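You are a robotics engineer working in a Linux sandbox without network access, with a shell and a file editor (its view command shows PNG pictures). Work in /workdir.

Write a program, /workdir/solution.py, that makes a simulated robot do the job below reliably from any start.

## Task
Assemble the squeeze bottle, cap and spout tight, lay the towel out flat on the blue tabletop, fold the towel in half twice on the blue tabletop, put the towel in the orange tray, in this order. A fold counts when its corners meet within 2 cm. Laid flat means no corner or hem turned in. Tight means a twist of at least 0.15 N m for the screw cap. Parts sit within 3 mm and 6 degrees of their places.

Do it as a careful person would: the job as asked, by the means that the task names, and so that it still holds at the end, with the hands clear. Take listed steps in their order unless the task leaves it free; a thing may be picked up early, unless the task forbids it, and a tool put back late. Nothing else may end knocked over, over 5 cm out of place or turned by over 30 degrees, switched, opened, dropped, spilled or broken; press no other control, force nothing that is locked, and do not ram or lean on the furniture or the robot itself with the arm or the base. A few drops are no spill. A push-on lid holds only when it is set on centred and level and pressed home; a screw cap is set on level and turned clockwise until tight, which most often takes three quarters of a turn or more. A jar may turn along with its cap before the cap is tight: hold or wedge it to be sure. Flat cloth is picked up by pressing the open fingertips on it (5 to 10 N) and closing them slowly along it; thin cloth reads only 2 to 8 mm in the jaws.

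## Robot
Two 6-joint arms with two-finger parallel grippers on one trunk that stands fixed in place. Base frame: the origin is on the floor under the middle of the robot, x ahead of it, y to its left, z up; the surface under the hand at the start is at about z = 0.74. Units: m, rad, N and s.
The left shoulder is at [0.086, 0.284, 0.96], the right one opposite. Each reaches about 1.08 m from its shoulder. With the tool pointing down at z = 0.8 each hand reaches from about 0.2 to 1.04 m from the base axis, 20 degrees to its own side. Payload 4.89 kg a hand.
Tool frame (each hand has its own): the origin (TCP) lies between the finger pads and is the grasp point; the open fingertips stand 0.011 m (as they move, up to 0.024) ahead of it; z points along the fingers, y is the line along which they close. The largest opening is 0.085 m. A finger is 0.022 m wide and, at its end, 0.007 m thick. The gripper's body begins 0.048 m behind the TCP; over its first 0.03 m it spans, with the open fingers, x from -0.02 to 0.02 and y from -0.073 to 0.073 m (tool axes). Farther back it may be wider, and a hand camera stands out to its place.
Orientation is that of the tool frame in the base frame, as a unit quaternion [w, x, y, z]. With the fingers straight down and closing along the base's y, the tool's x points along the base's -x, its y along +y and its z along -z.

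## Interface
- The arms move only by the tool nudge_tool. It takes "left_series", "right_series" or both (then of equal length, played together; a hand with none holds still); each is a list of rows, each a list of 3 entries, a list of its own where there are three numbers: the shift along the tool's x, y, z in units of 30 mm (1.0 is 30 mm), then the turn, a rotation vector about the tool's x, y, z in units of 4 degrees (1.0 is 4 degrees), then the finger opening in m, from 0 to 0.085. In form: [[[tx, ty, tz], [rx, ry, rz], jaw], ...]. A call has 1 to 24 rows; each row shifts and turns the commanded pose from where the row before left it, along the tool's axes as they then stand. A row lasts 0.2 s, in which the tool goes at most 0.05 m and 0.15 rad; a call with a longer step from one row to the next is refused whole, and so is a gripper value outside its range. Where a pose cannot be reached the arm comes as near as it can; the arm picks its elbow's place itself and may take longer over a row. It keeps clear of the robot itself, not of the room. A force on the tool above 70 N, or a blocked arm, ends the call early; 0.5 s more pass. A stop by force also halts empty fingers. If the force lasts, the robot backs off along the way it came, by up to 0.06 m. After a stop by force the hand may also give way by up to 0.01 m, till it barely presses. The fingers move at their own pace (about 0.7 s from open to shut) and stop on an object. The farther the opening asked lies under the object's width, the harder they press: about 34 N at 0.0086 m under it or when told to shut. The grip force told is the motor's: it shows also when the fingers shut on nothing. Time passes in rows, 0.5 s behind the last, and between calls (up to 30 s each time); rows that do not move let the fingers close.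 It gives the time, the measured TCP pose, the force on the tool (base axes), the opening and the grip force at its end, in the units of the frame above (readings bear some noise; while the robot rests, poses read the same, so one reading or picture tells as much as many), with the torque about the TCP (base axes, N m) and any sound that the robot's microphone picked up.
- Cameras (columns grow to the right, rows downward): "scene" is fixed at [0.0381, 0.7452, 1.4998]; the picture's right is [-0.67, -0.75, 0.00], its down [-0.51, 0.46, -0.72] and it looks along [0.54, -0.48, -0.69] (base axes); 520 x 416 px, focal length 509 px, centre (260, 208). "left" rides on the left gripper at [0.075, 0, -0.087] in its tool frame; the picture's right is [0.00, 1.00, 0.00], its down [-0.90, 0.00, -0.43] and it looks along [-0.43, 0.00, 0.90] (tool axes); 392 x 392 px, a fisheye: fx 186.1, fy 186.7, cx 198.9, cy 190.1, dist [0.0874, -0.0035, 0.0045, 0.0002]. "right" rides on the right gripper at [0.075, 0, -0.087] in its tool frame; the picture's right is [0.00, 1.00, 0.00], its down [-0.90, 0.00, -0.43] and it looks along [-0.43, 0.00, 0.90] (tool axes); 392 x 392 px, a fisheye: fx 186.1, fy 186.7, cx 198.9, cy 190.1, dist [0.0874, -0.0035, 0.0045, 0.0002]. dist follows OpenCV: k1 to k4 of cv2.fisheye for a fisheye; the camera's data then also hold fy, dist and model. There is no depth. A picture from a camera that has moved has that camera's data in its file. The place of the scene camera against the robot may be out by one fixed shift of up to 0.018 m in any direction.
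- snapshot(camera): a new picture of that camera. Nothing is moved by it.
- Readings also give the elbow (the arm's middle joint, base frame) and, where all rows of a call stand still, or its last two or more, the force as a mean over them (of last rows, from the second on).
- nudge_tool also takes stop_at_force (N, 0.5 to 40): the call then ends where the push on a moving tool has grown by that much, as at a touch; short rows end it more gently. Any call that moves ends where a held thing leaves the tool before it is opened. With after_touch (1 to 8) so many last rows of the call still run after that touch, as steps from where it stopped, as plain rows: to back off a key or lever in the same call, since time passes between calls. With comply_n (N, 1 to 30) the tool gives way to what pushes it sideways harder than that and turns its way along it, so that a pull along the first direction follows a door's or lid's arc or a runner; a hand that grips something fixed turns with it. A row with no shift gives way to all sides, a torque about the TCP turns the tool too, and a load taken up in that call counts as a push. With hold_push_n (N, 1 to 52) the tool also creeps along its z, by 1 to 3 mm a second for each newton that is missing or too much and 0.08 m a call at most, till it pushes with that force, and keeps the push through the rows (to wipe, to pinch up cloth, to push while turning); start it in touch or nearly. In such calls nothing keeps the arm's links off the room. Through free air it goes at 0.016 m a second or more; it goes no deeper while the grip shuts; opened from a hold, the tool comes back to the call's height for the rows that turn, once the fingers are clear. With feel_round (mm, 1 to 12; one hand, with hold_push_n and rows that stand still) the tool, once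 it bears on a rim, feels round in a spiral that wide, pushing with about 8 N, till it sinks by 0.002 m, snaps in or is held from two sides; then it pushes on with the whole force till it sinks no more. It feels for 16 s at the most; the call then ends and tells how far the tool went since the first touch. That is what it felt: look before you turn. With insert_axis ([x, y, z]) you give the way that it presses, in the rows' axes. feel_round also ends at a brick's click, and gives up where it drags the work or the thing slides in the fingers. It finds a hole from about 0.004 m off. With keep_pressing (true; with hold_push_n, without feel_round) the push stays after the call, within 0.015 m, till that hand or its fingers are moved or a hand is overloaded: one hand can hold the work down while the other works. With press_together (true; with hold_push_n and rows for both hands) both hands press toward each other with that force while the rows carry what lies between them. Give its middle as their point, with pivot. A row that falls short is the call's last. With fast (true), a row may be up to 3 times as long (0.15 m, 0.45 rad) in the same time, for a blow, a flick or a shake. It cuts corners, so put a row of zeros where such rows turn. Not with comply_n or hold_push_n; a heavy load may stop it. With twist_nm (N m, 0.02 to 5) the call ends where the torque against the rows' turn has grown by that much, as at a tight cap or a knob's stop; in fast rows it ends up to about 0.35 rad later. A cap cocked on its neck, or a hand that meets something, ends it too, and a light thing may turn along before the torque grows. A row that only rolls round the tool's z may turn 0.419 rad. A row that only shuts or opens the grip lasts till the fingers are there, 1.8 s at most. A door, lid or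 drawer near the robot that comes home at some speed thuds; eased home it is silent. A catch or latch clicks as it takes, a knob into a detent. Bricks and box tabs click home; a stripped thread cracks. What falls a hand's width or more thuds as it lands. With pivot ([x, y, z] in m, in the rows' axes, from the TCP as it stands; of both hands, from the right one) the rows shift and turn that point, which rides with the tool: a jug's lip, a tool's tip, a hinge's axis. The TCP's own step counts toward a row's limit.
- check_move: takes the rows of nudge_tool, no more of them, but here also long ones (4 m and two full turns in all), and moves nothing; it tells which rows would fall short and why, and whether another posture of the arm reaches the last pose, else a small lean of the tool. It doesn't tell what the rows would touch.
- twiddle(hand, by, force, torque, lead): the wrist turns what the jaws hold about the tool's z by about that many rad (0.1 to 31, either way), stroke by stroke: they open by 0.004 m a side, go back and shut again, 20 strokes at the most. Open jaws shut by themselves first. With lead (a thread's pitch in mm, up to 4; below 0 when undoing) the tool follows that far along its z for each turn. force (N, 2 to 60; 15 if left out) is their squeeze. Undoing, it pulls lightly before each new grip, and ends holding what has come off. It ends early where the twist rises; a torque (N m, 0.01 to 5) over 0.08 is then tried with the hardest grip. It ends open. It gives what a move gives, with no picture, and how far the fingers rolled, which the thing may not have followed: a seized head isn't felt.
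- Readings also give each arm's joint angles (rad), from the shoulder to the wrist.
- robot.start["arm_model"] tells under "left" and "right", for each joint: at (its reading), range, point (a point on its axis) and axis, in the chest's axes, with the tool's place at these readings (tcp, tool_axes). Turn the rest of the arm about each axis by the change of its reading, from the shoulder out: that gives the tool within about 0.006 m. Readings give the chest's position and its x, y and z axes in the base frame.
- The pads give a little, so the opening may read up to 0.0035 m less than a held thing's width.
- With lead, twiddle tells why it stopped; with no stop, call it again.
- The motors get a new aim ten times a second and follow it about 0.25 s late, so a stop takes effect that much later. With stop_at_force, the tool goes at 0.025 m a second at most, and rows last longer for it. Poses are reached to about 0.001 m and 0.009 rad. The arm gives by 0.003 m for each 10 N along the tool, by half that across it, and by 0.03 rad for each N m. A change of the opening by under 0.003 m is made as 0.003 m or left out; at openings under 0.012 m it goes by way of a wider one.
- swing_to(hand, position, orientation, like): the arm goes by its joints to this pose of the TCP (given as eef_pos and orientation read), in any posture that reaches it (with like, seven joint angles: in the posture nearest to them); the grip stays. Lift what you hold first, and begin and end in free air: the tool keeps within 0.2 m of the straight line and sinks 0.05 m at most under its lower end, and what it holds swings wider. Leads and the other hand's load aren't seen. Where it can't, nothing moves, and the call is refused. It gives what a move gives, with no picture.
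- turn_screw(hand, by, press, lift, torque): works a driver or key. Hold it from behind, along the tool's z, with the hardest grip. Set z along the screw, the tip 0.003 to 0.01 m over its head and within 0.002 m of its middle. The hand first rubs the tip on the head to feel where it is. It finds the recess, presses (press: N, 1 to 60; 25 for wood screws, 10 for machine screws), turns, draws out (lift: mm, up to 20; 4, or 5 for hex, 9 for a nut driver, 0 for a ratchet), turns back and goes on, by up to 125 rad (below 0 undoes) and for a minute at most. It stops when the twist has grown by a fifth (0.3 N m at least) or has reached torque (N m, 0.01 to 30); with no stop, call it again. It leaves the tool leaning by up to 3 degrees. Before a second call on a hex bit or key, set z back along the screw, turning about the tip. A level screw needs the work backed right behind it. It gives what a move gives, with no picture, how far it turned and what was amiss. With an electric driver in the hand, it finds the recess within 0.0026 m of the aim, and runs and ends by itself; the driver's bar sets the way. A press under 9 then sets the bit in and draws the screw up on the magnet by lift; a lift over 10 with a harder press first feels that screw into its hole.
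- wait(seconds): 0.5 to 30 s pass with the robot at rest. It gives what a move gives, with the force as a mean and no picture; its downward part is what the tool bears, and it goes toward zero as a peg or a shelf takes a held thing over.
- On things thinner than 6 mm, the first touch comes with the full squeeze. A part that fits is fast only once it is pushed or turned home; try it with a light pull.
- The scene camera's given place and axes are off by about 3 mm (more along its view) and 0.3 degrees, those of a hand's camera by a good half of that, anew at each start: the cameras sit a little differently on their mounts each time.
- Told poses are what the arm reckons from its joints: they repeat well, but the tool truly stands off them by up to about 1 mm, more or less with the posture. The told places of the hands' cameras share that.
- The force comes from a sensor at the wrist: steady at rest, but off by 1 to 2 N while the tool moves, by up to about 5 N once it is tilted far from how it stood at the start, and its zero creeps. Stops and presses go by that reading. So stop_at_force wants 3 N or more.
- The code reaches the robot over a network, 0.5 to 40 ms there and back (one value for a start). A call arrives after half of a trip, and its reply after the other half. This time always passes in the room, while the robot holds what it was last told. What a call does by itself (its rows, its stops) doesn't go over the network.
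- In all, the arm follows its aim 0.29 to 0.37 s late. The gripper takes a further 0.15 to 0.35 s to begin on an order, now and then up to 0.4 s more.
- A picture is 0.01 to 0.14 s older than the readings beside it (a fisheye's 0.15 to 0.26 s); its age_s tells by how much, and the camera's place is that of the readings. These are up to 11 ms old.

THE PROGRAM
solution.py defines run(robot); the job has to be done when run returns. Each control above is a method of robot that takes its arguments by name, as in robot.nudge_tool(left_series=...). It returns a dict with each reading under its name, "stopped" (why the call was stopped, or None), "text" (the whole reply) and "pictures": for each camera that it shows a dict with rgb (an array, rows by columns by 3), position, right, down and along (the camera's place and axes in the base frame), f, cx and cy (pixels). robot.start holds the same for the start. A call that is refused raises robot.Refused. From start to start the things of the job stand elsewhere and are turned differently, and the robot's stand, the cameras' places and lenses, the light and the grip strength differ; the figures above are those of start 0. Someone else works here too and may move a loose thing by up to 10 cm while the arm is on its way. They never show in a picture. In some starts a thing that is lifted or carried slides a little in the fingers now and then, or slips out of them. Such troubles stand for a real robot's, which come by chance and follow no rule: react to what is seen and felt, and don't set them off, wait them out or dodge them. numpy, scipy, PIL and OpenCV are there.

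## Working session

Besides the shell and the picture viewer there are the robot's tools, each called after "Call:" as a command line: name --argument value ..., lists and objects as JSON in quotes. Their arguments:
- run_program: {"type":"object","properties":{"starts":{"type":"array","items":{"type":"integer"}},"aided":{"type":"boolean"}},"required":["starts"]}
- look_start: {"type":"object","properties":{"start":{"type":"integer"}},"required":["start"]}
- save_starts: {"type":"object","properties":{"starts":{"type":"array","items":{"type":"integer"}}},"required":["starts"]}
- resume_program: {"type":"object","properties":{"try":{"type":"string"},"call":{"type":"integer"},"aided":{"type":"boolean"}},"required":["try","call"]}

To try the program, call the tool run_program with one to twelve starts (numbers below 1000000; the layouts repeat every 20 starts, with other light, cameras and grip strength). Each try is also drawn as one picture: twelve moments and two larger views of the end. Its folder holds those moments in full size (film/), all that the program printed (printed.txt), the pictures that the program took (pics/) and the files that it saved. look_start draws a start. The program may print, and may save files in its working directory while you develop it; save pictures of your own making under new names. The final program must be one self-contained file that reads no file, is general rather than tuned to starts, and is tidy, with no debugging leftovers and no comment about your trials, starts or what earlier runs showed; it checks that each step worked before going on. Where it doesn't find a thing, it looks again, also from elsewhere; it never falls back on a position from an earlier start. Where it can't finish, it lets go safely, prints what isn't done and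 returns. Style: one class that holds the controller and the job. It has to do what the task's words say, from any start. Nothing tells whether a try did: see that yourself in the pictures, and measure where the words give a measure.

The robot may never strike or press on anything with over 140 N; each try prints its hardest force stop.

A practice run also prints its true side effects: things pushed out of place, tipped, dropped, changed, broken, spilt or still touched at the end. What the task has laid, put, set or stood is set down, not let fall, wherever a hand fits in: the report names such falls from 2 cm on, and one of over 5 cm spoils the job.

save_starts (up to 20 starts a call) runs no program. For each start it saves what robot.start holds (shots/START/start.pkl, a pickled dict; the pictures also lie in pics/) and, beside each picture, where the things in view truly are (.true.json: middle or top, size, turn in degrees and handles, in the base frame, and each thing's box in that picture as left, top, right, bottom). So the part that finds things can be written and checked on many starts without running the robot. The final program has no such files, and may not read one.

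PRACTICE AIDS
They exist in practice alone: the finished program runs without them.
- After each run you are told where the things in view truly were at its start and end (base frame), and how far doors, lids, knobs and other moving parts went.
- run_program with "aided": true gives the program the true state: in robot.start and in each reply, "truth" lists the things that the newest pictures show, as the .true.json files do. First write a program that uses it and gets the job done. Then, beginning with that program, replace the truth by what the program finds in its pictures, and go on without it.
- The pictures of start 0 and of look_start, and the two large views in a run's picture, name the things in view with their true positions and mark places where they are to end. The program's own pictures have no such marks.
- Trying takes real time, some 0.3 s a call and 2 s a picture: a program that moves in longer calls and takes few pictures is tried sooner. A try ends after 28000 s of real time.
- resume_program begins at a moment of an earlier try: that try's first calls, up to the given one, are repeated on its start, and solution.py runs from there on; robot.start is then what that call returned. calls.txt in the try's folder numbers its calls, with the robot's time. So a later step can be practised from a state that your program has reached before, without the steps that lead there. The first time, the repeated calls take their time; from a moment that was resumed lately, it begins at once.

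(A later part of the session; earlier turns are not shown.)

```bash
cd /workdir; cat src/b_motion.py src/c_survey.py src/f_run.py
```

```text
class Job:
    """The controller of both arms and the steps of the job."""

    def __init__(self, robot):
        self.robot = robot
        self.now, self.heard = robot.start, []
        self.jaw = {h: OPEN if self.width(h) > 0.08 else 0.0 for h in HANDS}
        self.mount = {h: np.zeros(3) for h in HANDS}
        self.map = self.edge = self.pictures = None
        self.places, self.leads, self.surveys = {}, {}, 0
        self.held = self.origin = self.foot = self.lean = self.upright = None
        self.spot = self.parts = self.nozzle = None
        self.steadied = self.tight = self.snapped = False
        self.held_end = 1
        self.misses = self.passes = self.short_passes = self.slack = 0
        self.doubled = self.last_loose = None
        self.done = [False] * 4

    # ---- readings and motion ----

    def call(self, name, **arguments):
        try:
            reply = getattr(self.robot, name)(**arguments)
        except self.robot.Refused as error:
            raise Failed(str(error)) from error
        if "left_eef_pos" in reply:
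            self.now = reply
        self.heard += [line for line in reply["text"].splitlines() if line.startswith("heard")]
        return reply

    def pos(self, hand):
        return np.array(self.now[hand + "_eef_pos"], float)

    def axes(self, hand):
        return Rotation.from_quat(np.roll(self.now[hand + "_orientation"], -1)).as_matrix()

    def width(self, hand):
        return self.now[hand + "_grip_width"]

    def force(self, hand):
        return np.array(self.now[hand + "_force"], float)

    def picture(self, hand):
        pic = dict(self.call("snapshot", camera=hand)["pictures"][hand], open=self.width(hand) > 0.08)
        pic["position"] = pic["position"] + self.axes(hand) @ self.mount[hand]
        return pic

    def rows(self, hand, poses):
        """The rows that lead from the hand's present pose through (position, axes, jaw) poses."""
        p, r = self.pos(hand), self.axes(hand)
        rows = []
        for q, s, jaw in poses:
            turn = Rotation.from_matrix(r.T @ s).as_rotvec() / np.radians(4)
            rows.append([(r.T @ (q - p) / 0.03).tolist(), turn.tolist(), float(jaw)])
            p, r = q, s
        return rows

    def sampled(self, stations, step, turn):
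        """Stations ({hand: (position, axes, jaw)}, any of them None to keep it) cut into rows' worth of poses."""
        last = {h: (self.pos(h), self.axes(h), self.jaw[h]) for h in HANDS if any(h in s for s in stations)}
        poses = []
        for station in stations:
            goal = {h: tuple(old if new is None else np.asarray(new, float)
                             for old, new in zip(last[h], (*station.get(h, ()), None, None, None))) for h in last}
            spin = {h: [Rotation.from_matrix(pose[h][1] @ down().T).as_rotvec() for pose in (last, goal)] for h in last}
            length = max(max(norm(goal[h][0] - last[h][0]) / step, norm(spin[h][1] - spin[h][0]) / turn) for h in last)
            count = max(1, int(np.ceil(length - 1e-6)))
            for t in np.arange(1, count + 1) / count:
                poses.append({h: ((1 - t) * last[h][0] + t * goal[h][0],
                                  Rotation.from_rotvec((1 - t) * spin[h][0] + t * spin[h][1]).as_matrix() @ down(),
                                  goal[h][2]) for h in last})
            last = goal
        return poses

    def play(self, series, **options):
        """Run {hand: rows}. True if a touch or twist that was asked for ended it; any other stop is an error."""
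        stopped = self.call("nudge_tool", **{h + "_series": rows for h, rows in series.items()}, **options)["stopped"]
        self.jaw.update({h: rows[-1][2] for h, rows in series.items()})
        if stopped and "asked" not in stopped:
            raise Failed(stopped)
        return bool(stopped)

    def miss(self, station):
        return max(max(norm(self.pos(h) - p), 0.05 * Rotation.from_matrix(self.axes(h).T @ r).magnitude())
                   for h, (p, r, _) in station.items())

    def move(self, *stations, step=0.04, turn=0.115, rest=0, within=0.005, **options):
        """Go through the stations in straight lines. True if a touch that was asked for ended it."""
        poses = self.sampled(stations, step, turn)
        poses += poses[-1:] * rest
        for first in range(0, len(poses), 24):
            part = poses[first:first + 24]
            if self.play({h: self.rows(h, [p[h] for p in part]) for h in part[0]}, **options):
                return True
            if self.miss(part[-1]) > within:
                self.call("wait", seconds=0.5)
            if self.miss(part[-1]) > 0.03:
                raise Failed("a pose is out of reach")
        if self.miss(poses[-1]) > within:
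            mend = self.sampled(poses[-1:] * 2, step, turn)[:24]
            if self.play({h: self.rows(h, [p[h] for p in mend]) for h in mend[0]}, **options):
                return True
            if self.miss(poses[-1]) > 0.012:
                raise Failed("a pose is out of reach")
        return False

    def go(self, hand, position=None, axes=None, jaw=None, **options):
        return self.move({hand: (position, axes, jaw)}, **options)

    def shift(self, hand, by, **options):
        return self.go(hand, self.pos(hand) + by, **options)

    def stand(self, hand, jaws, **options):
        """Rows that only set the fingers."""
        return self.play({hand: [[[0, 0, 0], [0, 0, 0], float(w)] for w in jaws]}, **options)

    def lower(self, hand, z, force=4, step=0.003):
        """Go straight down to z at most. True if the hand met something."""
        return self.go(hand, at(self.pos(hand), z), step=step, stop_at_force=force)

    def can_reach(self, *stations):
        """Whether the arms get through the stations in straight lines."""
        series = {h + "_series": self.rows(h, [(*s[h][:2], self.jaw[h]) for s in stations]) for h in stations[0]}
        return "fall short" not in self.call("check_move", **series)["text"]

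    def rise(self, height, hands=HANDS):
        low = {h: (within_reach(h, at(self.pos(h), height)),) for h in hands if self.pos(h)[2] < height - 0.005}
        if low:
            self.move(low, step=0.03)

    def hanging(self):
        """How much higher the left hand must keep for what hangs from it."""
        return 0.06 if self.held == "tube" else 0.0

    def travel(self, hand, position, axes, jaw=None, height=TRAVEL, **options):
        """Go up, across and down to a pose."""
        level = max(height + self.hanging(), position[2])
        self.move({hand: (within_reach(hand, at(self.pos(hand), max(level, self.pos(hand)[2]))),)},
                  {hand: (within_reach(hand, at(position, level)), axes, jaw)}, {hand: (position,)}, rest=1, **options)

    def parked(self, hand):
        return np.array([0.40, SIDE[hand] * 0.52, TABLE + 0.30]), down(), OPEN

    # ---- the table as a whole ----

    def survey(self):
        """Look over the table from high up, each time from other places: its top, its front edge, the tray and where the parts may be."""
        hands = ["left"] if self.steadied else HANDS
        back, out = ((0.0, 0.0), (0.07, 0.12), (0.035, 0.06))[self.surveys % 3]
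        self.surveys += 1
        self.rise(TABLE + 0.30, hands)
        self.pictures = []
        for x, y in ((0.52, 0.44), (0.76, 0.54), (0.72, 0.22)):
            self.move({h: (np.array([x - back, SIDE[h] * (y + out), TABLE + 0.35]), down(), None if self.held and h == "left" else OPEN)
                       for h in hands}, rest=1)
            self.pictures += [self.picture(h) for h in hands]
        if "right" in hands:
            self.go("right", *self.parked("right"))
            self.places["tray"] = self.find_tray(self.pictures) or self.places.get("tray")
        self.read_table(self.pictures)

    def read_table(self, pics):
        views = [whole_view(pic) for pic in pics]
        view = views[0]
        bare = opened(np.any([v.blue for v in views], axis=0), 3)
        bare = blob(bare, bare)
        x, y = view.xy[..., 0], view.xy[..., 1]
        edge = float(np.median(np.where(bare, x, 9.0).min(0)[bare.any(0)]))
        top = (x > edge + 0.008) & (y > y[bare].min() + 0.015) & (y < y[bare].max() - 0.015)
        view.things = opened(top & ~bare, 3)
        self.map, self.edge = view, edge
        small = top & (band_mean(view, opened(view.things, 0.11 / view.cell), 0.0, 0.03) < 0.75)
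        near = np.linalg.norm(view.xy - ARM_BASE["left"], axis=-1) < 0.92
        view.open = top & near & (band_mean(view, bare, 0.035, 0.05) > 0.25)
        small &= near
        around = small * band_mean(view, bare, 0.025, 0.055)
        uncapped = self.agreed(pics, COLLAR, "cap", 0.02) < 0.01
        self.leads = {"tube": [], "cap": peaks(view, self.agreed(pics, LOOSE_CAP, "cap", 0.014) * around.clip(0) ** 0.5, 0.15),
                      "spout": peaks(view, self.agreed(pics, COLLAR, "yellow", 0.007) * around * uncapped, 0.03)}
        coarse = SimpleNamespace(xy=view.xy[::2, ::2])
        likeness, seen = np.array([bottle_likeness(pic, coarse.xy) for pic in pics]).swapaxes(0, 1)
        covered = small & (band_mean(view, view.things, 0.0, 0.02) > 0.8)
        alone = covered * band_mean(view, bare, 0.04, 0.06).clip(0) ** 0.5
        self.leads["bottle"] = peaks(coarse, (likeness * seen).sum(0) / (seen.sum(0) + 0.5) * alone[::2, ::2], 0.25)

    def agreed(self, pics, z, colour, radius):
        """The share of a colour round each place at height z, as the pictures that show the place agree on it."""
        views = [whole_view(pic, z) for pic in pics]
        shares = np.array([band_mean(v, getattr(v, colour), 0.0, radius) for v in views])
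        return (shares.clip(0) ** 0.5).sum(0) ** 2 / (np.sum([v.seen for v in views], axis=0) + 0.5) ** 2

    def find_tray(self, pics):
        """The middle of the tray and the direction of its long side, or None."""
        views = [whole_view(pic, TABLE + 0.035) for pic in pics]
        votes = np.sum([v.orange for v in views], axis=0)
        against = np.sum([v.blue for v in views], axis=0)
        mask = opened((votes > 0) & (against == 0), 5)
        mask = blob(mask, mask)
        middle, axis, length, width = fit_box(views[0].xy[mask]) if mask.any() else (None, None, 0, 0)
        if width < 0.18:
            return None
        return SimpleNamespace(middle=middle, axis=axis * np.sign(axis[0]), length=length, width=width, height=0.035)

    def locate_tray(self):
        """Look at the tray where it was last seen, as it may have been moved; else look over the table."""
        for _ in range(5):
            old = self.places.get("tray")
            self.places["tray"] = new = old and self.find_tray([self.look_down(old.middle)])
            if new is None:
                self.survey()
            elif norm(new.middle - old.middle) < 0.02:
                return
        raise Lost("the tray is not in sight")

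    def lane(self):
        """The y of the strip beside the tray where the towel is worked on."""
        tray = self.places["tray"]
        rim = tray.middle[1] + (abs(tray.axis[0]) * tray.width + abs(tray.axis[1]) * tray.length) / 2
        return rim + TOWEL_LONG / 2 + 0.022

    def room(self, *ignored):
        """The distance of each place from the nearest thing, leaving out what lies in the (middle, radius) discs."""
        things = self.map.things.copy()
        for middle, radius in ignored:
            things[np.linalg.norm(self.map.xy - middle, axis=-1) < radius] = False
        return clearance(self.map, things)

    def mark(self, middle, radius, taken):
        self.map.things[np.linalg.norm(self.map.xy - middle, axis=-1) < radius] = taken

    def roomy_axes(self, spot, radius):
        """Downward axes that keep the fingers and the camera clear of whatever stands round a spot."""
        room = self.room((spot, radius))

        def cost(yaw):
            clear = sample(self.map, room, spot + HAND @ turned(UP, yaw)[:2, :2].T)
            return ((0.04 - clear).clip(0) ** 2).sum() + 2e-5 * abs(yaw)

        return down(min((wrist_yaw(spot, yaw) for yaw in np.radians(np.arange(-135, 136, 15))), key=cost))

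    def side_axes(self, position, lean):
        """Axes for the left hand that lean that far with the camera on top, from a side where the wrist has room."""
        room = self.room((position[:2], 0.06))

        def cost(angle):
            behind = position[:2] - np.outer(np.arange(0.06, 0.34, 0.03), toward(angle))
            return (0.07 - sample(self.map, room, behind)).clip(0).sum() + 0.1 * abs(angle + 2.3)

        for angle in sorted(np.radians(np.arange(-195, -74, 15)), key=cost):
            axes = leaned(down(angle + np.pi), toward(angle), lean)
            if self.can_reach(*[{"left": (position + height * UP, axes)} for height in (0.15, 0.0)]):
                return axes
        raise Failed("the hand can't come from the side")

    def free_spot(self):
        """A place with room all round, in easy reach of the left hand."""
        spots = np.array([self.in_lane(depth) + y * LEFT for depth in np.arange(0.1, 0.33, 0.02) for y in np.arange(-0.1, 0.61, 0.02)])
        strain = np.abs(np.linalg.norm(spots - ARM_BASE["left"], axis=1) - 0.55)
        return spots[(sample(self.map, self.room(), spots).clip(0, 0.15) - strain.clip(0.18) - 0.05 * strain).argmax()]

    def work_spot(self, bottle):
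        """A place for the bottle well beside the towel's lane, with room for both hands; where it stands, if that will do."""
        room = self.room((bottle, 0.05))
        spots = [self.in_lane(depth) + y * LEFT for depth in np.arange(0.06, 0.27, 0.01) for y in np.arange(0.40, 0.51, 0.01)]

        def cost(spot):
            depth, aside = spot - self.in_lane(0.0)
            behind = spot - np.outer([0.08, 0.12, 0.16], unit(spot - ARM_BASE["right"]))
            return (30 * max(0.0, 0.11 - sample(self.map, room, spot)) + 3 * (0.04 - sample(self.map, room, behind)).clip(0).sum()
                    + 30 * max(0.0, norm(spot - ARM_BASE["right"]) - 1.03) + 30 * max(0.0, 0.39 - aside) + 0.5 * aside
                    + 1.5 * abs(depth - 0.16) + 0.2 * (spot is not bottle))

        return min([bottle, *spots], key=cost)

    def low_way(self, start, end):
        """A point to go by so that the bottle, carried low, passes clear of other things; or None."""
        room = self.room((start, 0.05))
        for aside in sorted(np.arange(-0.16, 0.17, 0.02), key=abs):
            via = (start + end) / 2 + aside * across(unit(end - start))
            way = np.vstack([np.linspace(start, via, 30), np.linspace(via, end, 30)])
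            if via[0] > self.edge + 0.06 and sample(self.map, room, way).min() > 0.042:
                return via
        return None



    # ---- the whole job ----

    def run(self):
        steps = ("assembling the bottle", "laying the towel out", "folding the towel", "putting the towel in the tray")
        try:
            self.survey()
            if self.places["tray"] is None:
                self.locate_tray()
            self.do_bottle()
            self.do_towel()
        except (Failed, Lost) as error:
            print("Stopped:", error)
        try:
            if self.done[0]:
                self.set_down()
            else:
                self.clear_hands()
            self.rise(TABLE + 0.30)
        except Failed as error:
            print("Could not withdraw:", error)
        missing = [step for step, done in zip(steps, self.done) if not done]
        print("Not done: " + ", ".join(missing) if missing else "The job is done.")


def run(robot):
    Job(robot).run()
```

```bash
cd /workdir; cat src/d_bottle.py
```

```text
    # ---- finding the bottle and its parts ----

    def look_at(self, name, guess, lying):
        """Look closely near a guess with the left hand. The part as it stands there (or lies, if that may be), or None."""
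        hand = "left"
        if name == "spout" and not lying:
            self.travel(hand, within_reach(hand, at(guess, TRAVEL - 0.04) - [0, 0.075, 0]), down(-np.pi / 2))
        else:
            height = TRAVEL + self.hanging() + 0.008 * (name == "bottle") - 0.035 * (name == "cap" and not lying)
            self.travel(hand, within_reach(hand, at(guess, height) + [0.015 + self.hanging() / 4, 0, 0]), down())
        pics, place = [self.picture(hand)], None
        if lying or name in ("tube", "cap"):
            self.shift(hand, at(-0.06 * LEFT, 0), rest=2)
            pics.append(self.picture(hand))
        if name == "bottle":
            place, self.parts = find_top(pics[0], guess) or (None, self.parts)
        elif name == "cap":
            place = find_raised(pics, guess, LOOSE_CAP, CAP_HOLE)
        elif not lying and name == "tube":
            place = find_raised(pics, guess, LOOSE_TUBE, BORE)
        elif not lying:
            place, self.nozzle = find_spout(pics[0], guess, 0.05) or (None, self.nozzle)
        if place is not None:
            return SimpleNamespace(place=place, up=None)
        return find_lying(pics, LYING[name], guess) if lying else None

    def pinpoint(self, name, guess, lying=False):
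        """The part, looked at again until it is where the camera was aimed; or None."""
        for _ in range(4):
            found = self.look_at(name, guess, lying)
            if found is None or norm(found.place - guess) < 0.006:
                return found
            guess = found.place
        return None

    def guesses(self, name):
        """The places to look for a part, and whether it may lie there. The tube stands behind the spout in the holder."""
        for lead in self.leads["spout"] if name == "tube" else ():
            spout = self.pinpoint("spout", lead)
            if spout is not None:
                self.leads["spout"] = [spout.place]
                yield spout.place - 0.046 * toward(self.nozzle), False
        yield from ((lead, False) for lead in self.leads[name])
        yield from ((lead, True) for lead in likely_places(self.pictures, LYING[name], self.map.open) + self.leads[name])

    def find(self, name, guess=None):
        """Find a part where it was last seen, else look over the table again, in the end with the towel moved."""
        for attempt in range(5):
            for lead, lying in chain([(guess, True)] if guess is not None and not attempt else [], self.guesses(name)):
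                found = self.pinpoint(name, lead, lying)
                if found is not None:
                    self.leads[name] = [found.place] if found.up is None else []
                    return found
            if attempt == 2 and not self.held and not self.steadied:
                self.fetch(self.find_towel(self.in_lane(0.22)))
            self.survey()
        raise Lost(f"the {name} is not in sight")

    def standing_bottle(self, parts):
        """The place of the bottle, which has to stand with so many parts on it."""
        found = self.find("bottle")
        if found.up is not None or self.parts != parts:
            raise Failed("the bottle is not as it was")
        return found.place

    def calibrate(self, neck):
        """Find how the left camera truly sits, from views of the bottle's mouth with the wrist turned."""
        hand, lines, seen = "left", [], []
        for yaw, ahead in ((np.pi / 2, 0.0), (0.0, 0.075), (-np.pi / 2, 0.0)):
            self.go(hand, at(neck, NECK + 0.09) - ahead * down(yaw)[:, 0], down(yaw), rest=2)
            pic = self.picture(hand)
            place = find_mark(pic, neck, NECK, MOUTH, 0.01)
            if place is None:
                return
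            slope = (place - pic["position"][:2]) / (pic["position"][2] - NECK)
            lines.append(np.hstack([np.eye(2), -np.column_stack([np.eye(2), slope]) @ self.axes(hand)]))
            seen.append(place)
        solution = np.linalg.lstsq(np.vstack(lines), np.concatenate(seen), rcond=None)[0]
        if norm(solution[2:]) < 0.008:
            self.mount[hand] = self.mount[hand] + solution[2:]
            self.leads["bottle"] = [solution[:2]]

    # ---- handling them ----

    def grasp(self, name, position, axes, size, squeeze=0.0, gap=0.018, within=0.003):
        """Come down on a part of that size with the left hand and shut the fingers on it."""
        hand = "left"
        self.travel(hand, position + 0.04 * UP, axes, size + gap, height=min(TRAVEL, self.pos(hand)[2]), within=0.0006)
        if self.lower(hand, position[2], step=0.005):
            raise Failed(f"the fingers met something on the way to the {name}")
        self.go(hand, position, axes, within=0.0005)
        self.stand(hand, [size + gap / 3, squeeze, squeeze])
        self.held, self.origin = name, (position, axes)
        if self.width(hand) < squeeze + 0.0015 or abs(self.width(hand) - size) > within:
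            self.origin = None
            raise Failed(f"the {name} is not in the fingers")

    def release(self):
        hand = "left"
        self.held = self.origin = None
        self.stand(hand, [min(OPEN, self.width(hand) + 0.016)] * 2)
        self.shift(hand, -0.05 * self.axes(hand)[:, 2], step=0.025, within=1)
        self.rise(TRAVEL, [hand])

    def take(self, name, found):
        """Pick a part up as it stands or lies. Note where its foot is in the hand, and what lean of the tool sets it upright."""
        hand = "left"
        if found.up is None:
            grip, foot, size, squeeze = STANDING[name]
            axes = down(wrist_yaw(found.place, self.nozzle)) if name == "spout" else down()
            if name not in ("tube", "spout"):
                axes = self.roomy_axes(found.place, 0.025 if name == "cap" else 0.05)
            self.grasp(name, at(found.place, grip), axes, size, squeeze)
            self.foot, self.lean = np.array([0.0, 0.0, grip - foot]), 0.0
        else:
            part = LYING[name]
            axes, grip = leaned(down(heading(-found.up)), found.up, part.lean), at(found.place, TABLE + found.base + part.rest)
            self.grasp(name, grip - part.ahead * axes[:, 2], axes, part.size, part.squeeze, gap=0.012)
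            foot = grip - part.foot * at(found.up * np.cos(part.slope), np.sin(part.slope))
            self.foot, self.lean = axes.T @ (foot - self.origin[0]), part.lean + np.pi / 2 - part.slope
        self.shift(hand, (0.15 if name == "tube" else 0.014) * UP, step=0.015 if name == "tube" else 0.004)

    def put_aside(self, z, yaw=0.0):
        """Set what the left hand holds down on a free place, with the TCP at z. That place."""
        spot = self.free_spot()
        self.travel("left", at(spot, z + 0.013), down(wrist_yaw(spot, yaw)))
        self.lower("left", z - 0.002, force=3)
        self.release()
        return spot

    def find_free(self, name, guess=None):
        """Find a part. One that is hemmed in, or awkwardly turned, is first carried to a free place."""
        found = self.find(name, guess)
        crowded = name != "bottle" and (name == "cap" or found.up is not None) and norm(found.place - self.spot) < 0.1
        if crowded:
            self.free_bottle()
            self.survey()
            self.move_bottle(self.free_spot())
            found = self.find(name, found.place)
            self.mark(self.spot, 0.05, True)
        if found.up is None and crowded:
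            self.take(name, found)
            guess = self.put_aside(STANDING[name][0])
        elif found.up is not None and (crowded or awkward(found, LYING[name].size)):
            middle, yaw, width = clearest_grip(found)
            squeeze = np.clip(width - 0.012, 0.0, LYING[name].squeeze)
            self.grasp(name, at(middle, TABLE + found.base + TIPS + 0.002), down(yaw), width, squeeze, gap=0.01, within=1)
            spot = self.put_aside(TABLE + TIPS + 0.002, wrap(yaw - heading(-found.up)))
            guess = spot + (self.axes("left") @ down(yaw).T)[:2, :2] @ (found.place - middle)
        else:
            return found
        if crowded:
            self.mark(found.place, 0.03, False)
            self.move_bottle(self.spot)
        return self.find(name, guess)

    def aim(self, place, z, **options):
        """Bring the foot of the held part, upright, to a place."""
        return self.go("left", at(place, z) - self.upright @ self.foot, self.upright, **options)

    def foot_height(self):
        return (self.pos("left") + self.axes("left") @ self.foot)[2]

    def poise(self, place, z):
        """Turn the held part upright in free air, and bring its foot to that height over a place."""
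        self.upright = down()
        if self.lean:
            self.rise(TRAVEL, ["left"])
            self.upright = self.side_axes(at(place, z + norm(self.foot)), self.lean)
            self.aim(place, max(z + 0.06, TABLE + 0.17), turn=0.09)
        self.aim(place, z, step=0.025, within=0.0005, rest=1)

    def sink(self, z, force=4, step=0.002):
        """Lower the held part till its foot is at z at most. True if it met something."""
        return self.lower("left", self.pos("left")[2] + z - self.foot_height(), force, step)

    def feel_in(self):
        """Feel for the hole under the held part."""
        self.stand("left", [self.jaw["left"]] * 4, hold_push_n=8, feel_round=4, insert_axis=(self.upright.T @ -UP).tolist())

    def set_upright(self, name):
        """Tip a fallen bottle or cap over, a quarter turn at a time and always the same way, till it stands."""
        found = self.find_free(name)
        spot = self.free_spot()
        for _ in range(4):
            if found.up is None:
                return found
            self.take(name, found)
            self.poise(spot, TABLE + 0.012)
            self.sink(TABLE - 0.006, force=3)
            self.release()
            found = self.find(name, spot)
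            if found.up is not None and name == "cap":
                found.up = unit(self.upright[:2, 2])
        raise Failed(f"the {name} does not stand")

    def steady_bottle(self, parts):
        """Hold the bottle from the side with the right hand. The place where it then stands."""
        if not self.steadied:
            bottle = self.standing_bottle(parts)
            way = unit(bottle - ARM_BASE["right"])
            axes = leaned(down(heading(way)), way, np.radians(60))
            grip = at(bottle, TABLE + 0.06) - 0.008 * axes[:, 2]
            self.steadied = True
            self.move({"right": (grip + at(-0.07 * way, 0.15), axes, OPEN)}, {"right": (grip + at(-0.07 * way, 0),)}, rest=1)
            if self.go("right", grip, step=0.005, stop_at_force=4):
                raise Failed("the holding hand met something")
            self.stand("right", [0.07, 0.06, 0.05, 0.05])
            if self.width("right") < 0.051:
                raise Failed("the bottle is not in the holding hand")
        return self.standing_bottle(parts)

    def free_bottle(self):
        if self.steadied:
            back = self.pos("right") - 0.07 * at(unit(self.axes("right")[:2, 2]), 0)
            self.stand("right", [max(0.06, self.jaw["right"]), OPEN, OPEN])
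            self.move({"right": (back,)}, {"right": (at(back, TABLE + 0.21),)}, step=0.02)
            self.go("right", *self.parked("right"))
            self.steadied = False

    def clear_hands(self):
        """Put back what the left hand still holds, and take both hands off the work."""
        if self.origin and self.width("left") > 0.002:
            position, axes = self.origin
            self.travel("left", position + (0.02 + 0.7 * self.hanging()) * UP, axes)
            self.lower("left", position[2], force=3)
        self.release()
        self.free_bottle()

    # ---- assembling the bottle ----

    def move_bottle(self, spot):
        """Carry the bottle to a spot, by its neck or its tight cap."""
        hand, found = "left", self.find("bottle")
        if found.up is not None:
            raise Failed("the bottle has fallen over")
        if norm(spot - found.place) < 0.01:
            return
        via = self.low_way(found.place, spot)
        self.take("capped bottle" if self.parts == 2 else "bottle", found)
        way, height = ([found.place, spot], 0.15) if via is None else ([via, spot], 0.014)
        self.move(*[{hand: (at(p, TABLE + height + self.foot[2]),)} for p in way], {hand: (at(spot, TABLE + 0.012 + self.foot[2]),)}, step=0.025, rest=1)
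        self.sink(TABLE - 0.006, force=3, step=0.003)
        self.release()
        self.mark(found.place, 0.05, False)
        self.mark(spot, 0.035, True)
        self.leads["bottle"] = [spot]

    def fit_tube(self):
        if not self.mount["left"].any():
            self.calibrate(self.leads["bottle"][0])
        self.take("tube", self.find_free("tube"))
        neck = self.standing_bottle(0)
        self.poise(neck, NECK + 0.011)
        if self.aim(neck, NECK - 0.094, step=0.005, stop_at_force=3):
            raise Failed("the tube has missed the neck")
        self.aim(neck, NECK - 0.099, within=0.0005)
        self.sink(NECK - 0.121)
        if self.foot_height() > NECK - 0.11:
            self.feel_in()
        self.release()

    def fit_cap(self):
        hand, found = "left", self.set_upright("cap")
        self.take("cap", found)
        self.mark(found.place, 0.025, False)
        neck = self.steady_bottle(1)
        self.poise(neck, NECK + 0.01)
        self.sink(NECK - 0.018)
        self.origin = None
        self.stand(hand, [0.0] * 4, hold_push_n=6)
        self.play({hand: [[[0, 0, 0], [0, 0, 2.0], 0.0]] * 8}, hold_push_n=6, twist_nm=0.3)
        self.screw_cap(neck)

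    def screw_cap(self, neck):
        """Turn the held cap till the twist rises, and make sure that it has gone all the way down."""
        replies = (self.call("twiddle", hand="left", by=24, force=15, torque=0.25, lead=3)["text"] for _ in range(3))
        firm = any("torque asked" in text or "too hard" in text for text in replies)
        self.release()
        self.tight = firm and self.cap_is_down(neck)

    def cap_is_down(self, neck):
        """Whether the cap's top, felt with shut fingertips, is where a tight cap has it."""
        self.travel("left", at(neck, TIGHT_CAP + TIPS + 0.025), down(), 0.0)
        self.lower("left", TIGHT_CAP + TIPS - 0.006, step=0.002)
        top = self.pos("left")[2] - TIPS
        self.rise(TRAVEL, ["left"])
        return abs(top - TIGHT_CAP) < 0.003

    def mend_cap(self):
        """Tighten a cap that is down on its thread; take any other off, for a fresh start."""
        hand, neck = "left", self.steady_bottle(2)
        seated = self.cap_is_down(neck)
        self.grasp("cap", at(neck, TIGHT_CAP + 0.011), down(), STANDING["cap"][2])
        self.origin = None
        if seated:
            return self.screw_cap(neck)
        if self.shift(hand, 0.02 * UP, step=0.002, stop_at_force=5):
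            self.call("twiddle", hand=hand, by=-15, force=30, lead=-3)
            raise Failed("the cap is cocked")
        self.free_bottle()
        self.leads["cap"] = [self.put_aside(STANDING["cap"][0] - 0.005)]

    def fit_spout(self):
        hand, found = "left", self.find_free("spout")
        if found.up is None:
            axis = toward(self.nozzle)
            self.places["holder"] = SimpleNamespace(middle=found.place - 0.023 * axis, axis=axis, length=0.084, width=0.052, height=HOLDER)
        self.take("spout", found)
        self.poise(self.steady_bottle(2), TIGHT_CAP + 0.009)
        self.sink(TIGHT_CAP - 0.015)
        for feel in (False, True):
            if feel:
                self.feel_in()
            self.heard = []
            self.sink(TIGHT_CAP - 0.022, force=18, step=0.0012)
            self.shift(hand, 0.002 * UP, step=0.002, within=1)
            if "snap" in str(self.heard) or self.shift(hand, 0.012 * UP, step=0.001, stop_at_force=4):
                self.snapped = True
                self.release()
                return self.free_bottle()
        raise Failed("the spout has not snapped in")

    def do_bottle(self):
        """Look at the bottle, take the step that it is ready for, and look again."""
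        for _ in range(20):
            try:
                found = self.find("bottle")
                if found.up is not None:
                    self.set_upright("bottle")
                    self.survey()
                elif self.parts == 3:
                    self.done[0] = self.snapped
                    break
                elif self.parts == 2 and not self.tight:
                    self.mend_cap()
                elif self.spot is None or norm(found.place - self.spot) > 0.025:
                    self.spot = self.work_spot(found.place)
                    self.move_bottle(self.spot)
                else:
                    (self.fit_tube, self.fit_cap, self.fit_spout)[self.parts]()
            except Failed as error:
                self.note("mishap", error)
                self.clear_hands()
                self.survey()
        if not self.done[0]:
            raise Failed("the bottle does not come together")
```

```bash
cd /workdir; cat src/e_towel.py
```

```text
    # ---- seeing the towel ----

    def look_down(self, centre):
        """A picture from high above a place, taken with the nearer hand while the other is parked."""
        hand, other = ("right", "left") if centre[1] < self.lane() + 0.15 else ("left", "right")
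        self.rise(TABLE + 0.17)
        self.move({hand: (within_reach(hand, at(centre, TABLE + 0.28) + [0.075, 0, 0]), down(), OPEN), other: self.parked(other)}, rest=1)
        return self.picture(hand)

    def see_towel(self, centre):
        """The towel's shape as seen from above a place, or None if it isn't near there."""
        view = plan_view(self.look_down(centre), centre, 0.40, 0.001)
        depth = view.xy[..., 0] - self.edge
        pale = view.seen & (depth > 0.003) & (depth < 0.45) & (view.warm > 0.19) & (view.green < 0.5) & ~grown(view.orange, 4)
        tray = behind(view, self.places["tray"])
        pale &= ~tray | hull(opened(tray & pale & (view.warm < 0.6) & (view.light > 0), 5))
        if "holder" in self.places:
            pale &= ~behind(view, self.places["holder"])
        mask = filled(blob(opened(pale, 4), opened(view.red, 5) & ~grown(view.orange, 15)))
        return measure_towel(view, mask) if mask.sum() > 5000 else None

    def find_towel(self, expected):
        """See the towel from above its middle, wherever it lies."""
        for centre in (expected, self.in_lane(0.18), self.places["tray"].middle, self.in_lane(0.18) + 0.3 * LEFT):
            towel = self.see_towel(centre)
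            if towel is not None and (abs(towel.middle - centre) > [0.13, 0.1]).any():
                towel = self.see_towel(towel.middle)
            if towel is not None:
                return towel
        raise Lost("the towel is not in sight")

    def folds_in(self, towel):
        """0 for a towel that lies flat, 1 and 2 for one that is neatly folded so often, else None."""
        if towel.fill < 0.93 or towel.blunt > 0.02 or towel.rim[:, 0].min() < self.edge + 0.012:
            return None
        if towel.depth > TOWEL_SHORT - 0.006 and hem_lies_out(towel, -1) and hem_lies_out(towel, 1):
            return 0
        if abs(towel.depth - TOWEL_SHORT / 2 - 0.004) < 0.009 and hem_lies_out(towel, -1):
            return 1
        if abs(towel.depth - TOWEL_LONG / 2 - 0.009) < 0.012 and abs(towel.breadth - TOWEL_SHORT / 2 - 0.006) < 0.013:
            return 2
        return None

    def note(self, *a):
        pass

    # ---- handling cloth ----

    def pair(self, middle, left, half, height, pitch=0.0):
        """A station with the hands side by side along left, shutting across it, the fingertips at that height.

        The cameras stand outward, hands that are close together lean apart, and pitch swings the fingertips back.
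        """
        lean = np.clip(2.3 * (0.12 - half), 0.0, 0.25)
        axes = {h: leaned(leaned(down(heading(-SIDE[h] * left)), -SIDE[h] * left, lean), across(left), pitch) for h in HANDS}
        return {h: (at(middle + SIDE[h] * half * left, TABLE + height) - TIPS * r[:, 2], r) for h, r in axes.items()}

    def between(self, right, left):
        """A station with the fingertips on the table at two spots."""
        return self.pair((left + right) / 2, unit(left - right), norm(left - right) / 2, 0.0)

    def in_lane(self, depth):
        return np.array([self.edge + depth, self.lane()])

    def half_span(self):
        tips = [self.pos(h) + TIPS * self.axes(h)[:, 2] for h in HANDS]
        return norm(tips[0] - tips[1]) / 2

    def press(self, station, opening):
        """Bring the fingertips down on the cloth at a station that has them on the table."""
        self.move({h: (at(p, max(self.pos(h)[2], TABLE + 0.1)), r, opening) for h, (p, r) in station.items()},
                  {h: (p + 0.025 * UP,) for h, (p, r) in station.items()}, rest=1, within=0.002)
        self.move({h: (p + 0.004 * UP, r) for h, (p, r) in station.items()}, step=0.005, stop_at_force=5)

    def pinch(self, station, opening, push, least=0.001):
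        """Press the open fingers on the cloth and shut them along it: narrow and light for the top layer, wide for two.

        A hand that catches too little smooths it back and tries harder.
        """
        self.press(station, opening)
        hands, jaws = list(station), [opening] * 5
        for harder in (0, 4, 8):
            jaws += [*np.arange(jaws[-1], 0.001, -0.005), 0, 0, 0]
            for part in (jaws[:-16], jaws[-16:]) if len(jaws) > 24 else (jaws,):
                self.play({h: [[[0, 0, 0], [0, 0, 0], float(w)] for w in part] for h in hands}, hold_push_n=push + harder)
            self.note("pinched", [self.width(h) for h in station])
            hands = [h for h in station if self.width(h) < least]
            if not hands:
                return
            opening += 0.005
            jaws = [*np.arange(0.015, opening, 0.005), opening, opening, opening]
        raise Failed("the towel is not in the fingers")

    def scoop(self, hand, spot, inward):
        """Pin all layers at a spot with one finger, and sweep their edge against it with the other, which is tilted down to the table."""
        opening, axes = 0.042, leaned(down(heading(across(inward))), inward, 0.17)
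        self.press({hand: (at(spot - inward * opening / 2, TABLE + 0.002) - TIPS * axes[:, 2], axes)}, opening)
        sense = np.sign(axes[:2, 1] @ inward)
        gaps = [*[opening] * 4, *np.repeat(np.arange(opening, 0.0115, -0.005), 2), 0.005, 0.005, 0.005]
        self.play({hand: [[[0, float(sense * (old - new) / 2 / 0.03), 0], [0, 0, 0], float(new if new > 0.01 else 0.0)]
                          for old, new in zip([opening] + gaps, gaps)]}, hold_push_n=8)
        self.note("scooped", self.width(hand))
        self.go(hand, self.pos(hand) + 0.02 * UP + at(0.01 * inward, 0), step=0.01, rest=2)
        self.note("lifted", self.width(hand))
        self.expect_cloth([hand], 0.0035)

    def expect_cloth(self, hands, least=0.001):
        if any(self.width(h) < least for h in hands):
            raise Failed("the towel is not in the fingers")

    def let_go(self, hands, outward, opening=0.045):
        """Open the fingers away from the cloth's body and lift them off."""
        start = {h: self.pos(h) for h in hands}
        self.move(*[{h: (start[h] + at(outward, 0) * w / 2, None, w) for h in hands} for w in (0.014, 0.024, 0.034, opening)], rest=3)
        self.move({h: (self.pos(h) + 0.08 * UP,) for h in hands}, step=0.02)

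    def lay(self, half, path, step=0.014):
        """Lay down what hangs from both hands along a path of (depth, aside, height, pitch) in the lane."""
        stations = [self.pair(self.in_lane(depth) + aside * LEFT, LEFT, half, height, pitch) for depth, aside, height, pitch in path]
        self.move(stations[0], step=0.025, rest=4)
        self.expect_cloth(HANDS)
        self.move(*stations[1:], step=step)
        self.let_go(HANDS, (np.sign(path[-1][0] - path[0][0]), 0), 0.03 if path[-1][3] else 0.045)

    def set_down(self):
        """Put whatever cloth is held up down in the lane and open the hands."""
        holding = [h for h in HANDS if 0.001 < self.width(h) < 0.02 and self.pos(h)[2] > TABLE + 0.06]
        idle = [h for h in HANDS if h not in holding]
        if any(self.width(h) < 0.025 for h in idle):
            self.move({h: (None, None, max(0.05, self.jaw[h])) for h in idle}, rest=1, within=1)
        self.rise(TABLE + 0.17, idle)
        if len(holding) == 2:
            half = self.half_span()
            self.move(self.pair(self.in_lane(0.10), LEFT, half, 0.2), self.pair(self.in_lane(0.28), LEFT, half, 0.012), step=0.02)
        elif holding:
            hand, side = holding[0], SIDE[holding[0]] * LEFT
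            self.move({idle[0]: self.parked(idle[0]), hand: (within_reach(hand, at(self.pos(hand), TABLE + 0.33)),)}, step=0.03)
            self.move({hand: (at(self.in_lane(0.2) - 0.08 * side, TABLE + 0.33), down(heading(-side)))},
                      {hand: (at(self.in_lane(0.2) + 0.19 * side, TABLE + TIPS + 0.012),)}, step=0.02)
        if holding:
            self.let_go(holding, (0, 0))

    # ---- laying the towel out ----

    def spread(self, towel):
        """One step toward a towel that lies flat in the lane."""
        in_tray = inside(self.places["tray"], towel.view.xy[towel.mask]).mean()
        far = max(towel.corners[1, s][0] for s in (-1, 1)) - self.edge
        if in_tray > 0.03 or abs(towel.rim[:, 1] - self.lane()).max() > 0.34:
            return self.fetch(towel)
        if hem_lies_out(towel, 1) and towel.spread > 0.72 and far < TOWEL_SHORT - 0.015:
            return self.slide(towel)
        end, loose = -self.held_end, None
        pieces = [p for p in stripe_pieces(towel) if min(p.right[0], p.left[0]) > self.edge + 0.03 and self.misses < 2]
        whole = sorted((p for p in pieces if p.length > TOWEL_LONG - 0.016), key=lambda p: p.end != end)
        if whole or (pieces and self.slack < -0.015):
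            piece = (whole or pieces)[0]
            end, station = piece.end, self.between(piece.right, piece.left)
        else:
            loose = self.doubled if self.short_passes > 1 else None
            station = self.choose_spots(towel, end, loose)
        if station is None:
            return self.fetch(towel)
        self.note("hang", end, bool(whole), loose)
        half = self.hang(station, 0.35 if loose else 0.30)
        self.slack, self.passes = TOWEL_LONG / 2 - INSET - half, self.passes + 1
        self.note("slack", self.slack)
        if loose:
            self.last_loose, self.short_passes = loose, 0
            path = sideways_path(end, SIDE[loose], self.slack)
        else:
            self.short_passes = self.short_passes + 1 if self.slack > 0.012 and towel.spread > 0.6 else 0
            self.doubled = max(HANDS, key=lambda h: self.width(h) - 0.003 * (h == self.last_loose) - 0.0002 * SIDE[h])
            end *= -1 if self.passes % 7 == 6 else 1
            path = hem_path(end, overhang=bool(whole) and towel.spread > 0.75)
        self.held_end = end
        self.lay(min(half, TOWEL_LONG / 2 - INSET + 0.005), path, step=0.02)

    def fetch(self, towel):
        """Bring a towel that lies astray into the lane with one hand."""
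        inmost = cv2.distanceTransform(towel.mask.astype(np.uint8), cv2.DIST_L2, 5) * towel.view.cell
        points = towel.view.xy[inmost >= min(0.03, inmost.max())]
        spot = points[np.linalg.norm(points - self.in_lane(0.2), axis=1).argmin()]
        hand = "left" if spot[1] > self.lane() else "right"
        self.move({h: self.parked(h) for h in HANDS})
        self.pinch({hand: (at(spot, TABLE + TIPS), down())}, 0.035, 3)
        self.shift(hand, 0.1 * UP)
        self.set_down()

    def choose_spots(self, towel, end, loose):
        """A station on two spots toward the near (-1) or far (1) end, clear of the corners and well inside the loose side."""
        view = towel.view
        usable = view.xy[..., 0] > self.edge + 0.04
        stripes, body = towel.stripes & ~grown(~view.red, 9), ~grown(~towel.mask, 51 + 10 * ((self.passes + self.misses) % 3))
        for area, ahead in ((stripes, end), (body, end), (body, 0), (towel.mask, 0))[self.misses % 4 > 1:]:
            points = view.xy[area & usable]
            if not len(points):
                continue
            ways = {"right": (ahead, -0.8 - 0.4 * np.sin(2.0 * (self.passes + self.misses))), "left": (0.6 * ahead, 1.0)}
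            ends = {h: farthest(points, ways[h]) for h in HANDS}
            span = norm(ends["left"] - ends["right"])
            insets = {h: np.clip(span - 0.22, 0.025, 0.11) if h == loose else np.clip((span - 0.14) / 2, 0.005, 0.025) for h in HANDS}
            points = points[np.all([np.linalg.norm(points - ends[h], axis=1) > insets[h] for h in HANDS], axis=0)]
            if not len(points):
                continue
            spots = {h: farthest(points, ways[h], 0.01) for h in HANDS}
            apart = spots["left"] - spots["right"]
            if apart[1] < 0.115:
                continue
            station = self.between(spots["right"], spots["left"])
            for h in HANDS if area is stripes else ():
                along = fit_line(view.xy[towel.stripes & (np.linalg.norm(view.xy - spots[h], axis=-1) < 0.028)])[1]
                limit = min(0.8, 6 * (norm(apart) - 0.115))
                twist = np.clip(wrap(2 * (heading(along) - heading(apart))) / 2, -limit, limit)
                station[h] = station[h][0], turned(UP, twist) @ station[h][1]
            return station
        return None

    def hang(self, station, height):
        """Lift the towel by two spots and pull them taut. Half the distance between them."""
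        self.misses += 1
        self.pinch(station, 0.035, 3)
        self.misses = 0
        middle = self.in_lane(0.2)
        self.move({h: (self.pos(h) + 0.05 * UP,) for h in HANDS}, self.pair(middle, LEFT, self.half_span() - 0.005, height), step=0.03, rest=1)
        self.move(self.pair(middle, LEFT, TOWEL_LONG / 2 + 0.01, height), step=0.003, stop_at_force=3)
        return self.half_span() - 0.002

    def slide(self, towel):
        """Press shut fingers on the far corners and draw the towel away from the edge, which unrolls what trails."""
        c = towel.corners
        along = unit(c[1, 1] - c[1, -1])
        station = self.between(*[c[1, s] + 0.03 * across(along) - s * 0.016 * along for s in (-1, 1)])
        half = norm(station["left"][0] - station["right"][0]) / 2 + 0.002
        goal = self.pair(self.in_lane(TOWEL_SHORT + 0.008), LEFT, half, 0.0)
        self.note("slide")
        self.press(station, 0.0)
        self.play({h: [[[0, 0, 0], [0, 0, 0], 0.0]] * 4 for h in HANDS}, hold_push_n=4)
        ways = {h: self.axes(h).T @ at(goal[h][0] - station[h][0], 0) for h in HANDS}
        count = int(np.clip(max(map(norm, ways.values())) / 0.006, 1, 24))
        self.play({h: [[(ways[h] / count / 0.03).tolist(), [0, 0, 0], 0.0]] * count for h in HANDS}, hold_push_n=4)
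        self.move({h: (self.pos(h) + 0.05 * UP,) for h in HANDS}, step=0.02)

    # ---- folding and stowing ----

    def fold_lengthwise(self, towel):
        """Lift the towel along its middle so that the halves hang together, and lay them down."""
        c = towel.corners
        right, left = ((c[-1, s] + c[1, s]) / 2 for s in (-1, 1))
        middle, along, half = (left + right) / 2, unit(left - right), norm(left - right) / 2 - 0.012
        self.passes = 0
        self.pinch(self.pair(middle, along, half, 0.0), 0.04, 7)
        length = TOWEL_SHORT / 2 - 0.018
        self.move(self.pair(middle, along, half, length + 0.03), step=0.015)
        self.lay(half + 0.001, trailing_path(0.03, 0.225, length))

    def fold_across(self, towel):
        """Lift the strip across its middle, turn it a quarter in the air and draw it onto the table over the front edge.

        The fingers end pitched back, since a sharp bend at their tips would leave the lower half short.
        """
        half, length = 0.059, TOWEL_LONG / 2 - 0.02
        for sense in (1, -1):
            middle = np.mean(list(towel.corners.values()), axis=0) + 0.005 * towel.far + sense * 0.003 * towel.left
            angle = np.pi / 2 - sense * (np.pi / 2 - max(0.02, np.arctan2(sense * towel.far[1], towel.far[0])))
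            lines = [np.array([np.cos(a), np.sin(a)]) for a in np.linspace(angle, np.pi / 2, 7)]
            approach = [self.pair(middle, LEFT, 0.2, 0.15), self.pair(middle, lines[0], 0.1, 0.12)]
            grip = self.pair(middle, lines[0], half, 0.0)
            turn = [self.pair(p, line, half, length + 0.04) for p, line in zip(np.linspace(middle, self.in_lane(0.04), 7), lines)]
            if self.can_reach(*approach, grip, *turn):
                break
        self.note("sense", sense)
        self.move(*approach)
        try:
            self.pinch(grip, 0.048, 9, least=0.003)
        except Failed:
            self.let_go(HANDS, (0, 0))
            self.move(*approach[::-1])
            raise
        self.move(*turn, step=0.015, turn=0.08)
        self.lay(half, [(-0.07, 0, length + 0.04, 0), (-0.07, 0, 0.10, 0), (0.03, 0, 0.09, 0.1), (0.15, 0, 0.045, 0.5), (0.245, 0, 0.016, 0.62)])

    def put_in_tray(self, towel):
        """Take the folded towel by the middle of its last crease and draw it over the table's edge and the rim into the tray."""
        self.locate_tray()
        hand, tray, c = "right", self.places["tray"], towel.corners
        inward = across(unit(c[1, 1] - c[1, -1]))
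        spot = (c[1, 1] + c[1, -1]) / 2 + 0.028 * inward
        self.scoop(hand, spot, inward)
        axes = down(heading(across(-tray.axis)))
        edge = min(-0.18, (self.edge - tray.middle[0]) / tray.axis[0])
        path = [(edge - 0.07, 0.25, 0), (edge - 0.07, 0.08, 0.3), (edge + 0.02, 0.045, 0.2), (-0.175, 0.085, 0.1), (-0.13, 0.085, 0),
                (-0.07, 0.05, 0), (0.06, 0.04, 0), (0.083, 0.018, 0)]
        poses = [(at(tray.middle + along * tray.axis, TABLE + height), leaned(axes, -tray.axis, pitch)) for along, height, pitch in path]
        stations = [{hand: (tips - TIPS * r[:, 2], r)} for tips, r in poses]
        self.move({hand: (at(spot + 0.10 * inward, TABLE + TIPS + 0.185),)}, {hand: (at(spot + 0.12 * inward, TABLE + TIPS + 0.25),)},
                  stations[0], step=0.018, rest=3)
        self.expect_cloth([hand])
        self.move(*stations[1:], step=0.012)
        self.let_go([hand], tray.axis, 0.04)

    def do_towel(self):
        """Look, take the step that the towel is ready for, and look again; start over where a fold is not neat."""
        reached, expected = None, self.in_lane(0.22)
        for _ in range(45):
            try:
                self.set_down()
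                towel = self.find_towel(expected)
                folds, expected = self.folds_in(towel), self.in_lane(0.18)
                reached = None if folds and (reached is None or folds > reached + 1) else folds
                self.note("folds", reached, towel.depth, towel.breadth, towel.fill, towel.blunt)
                self.done[1:] = [reached is not None, reached == 2, reached == 2 and bool(inside(self.places["tray"], towel.rim).all())]
                if all(self.done[1:]):
                    return
                {None: self.spread, 0: self.fold_lengthwise, 1: self.fold_across, 2: self.put_in_tray}[reached](towel)
                if reached == 2:
                    expected = self.places["tray"].middle
            except Failed as error:
                self.note("mishap", error)
        raise Failed("the towel does not come right")
```

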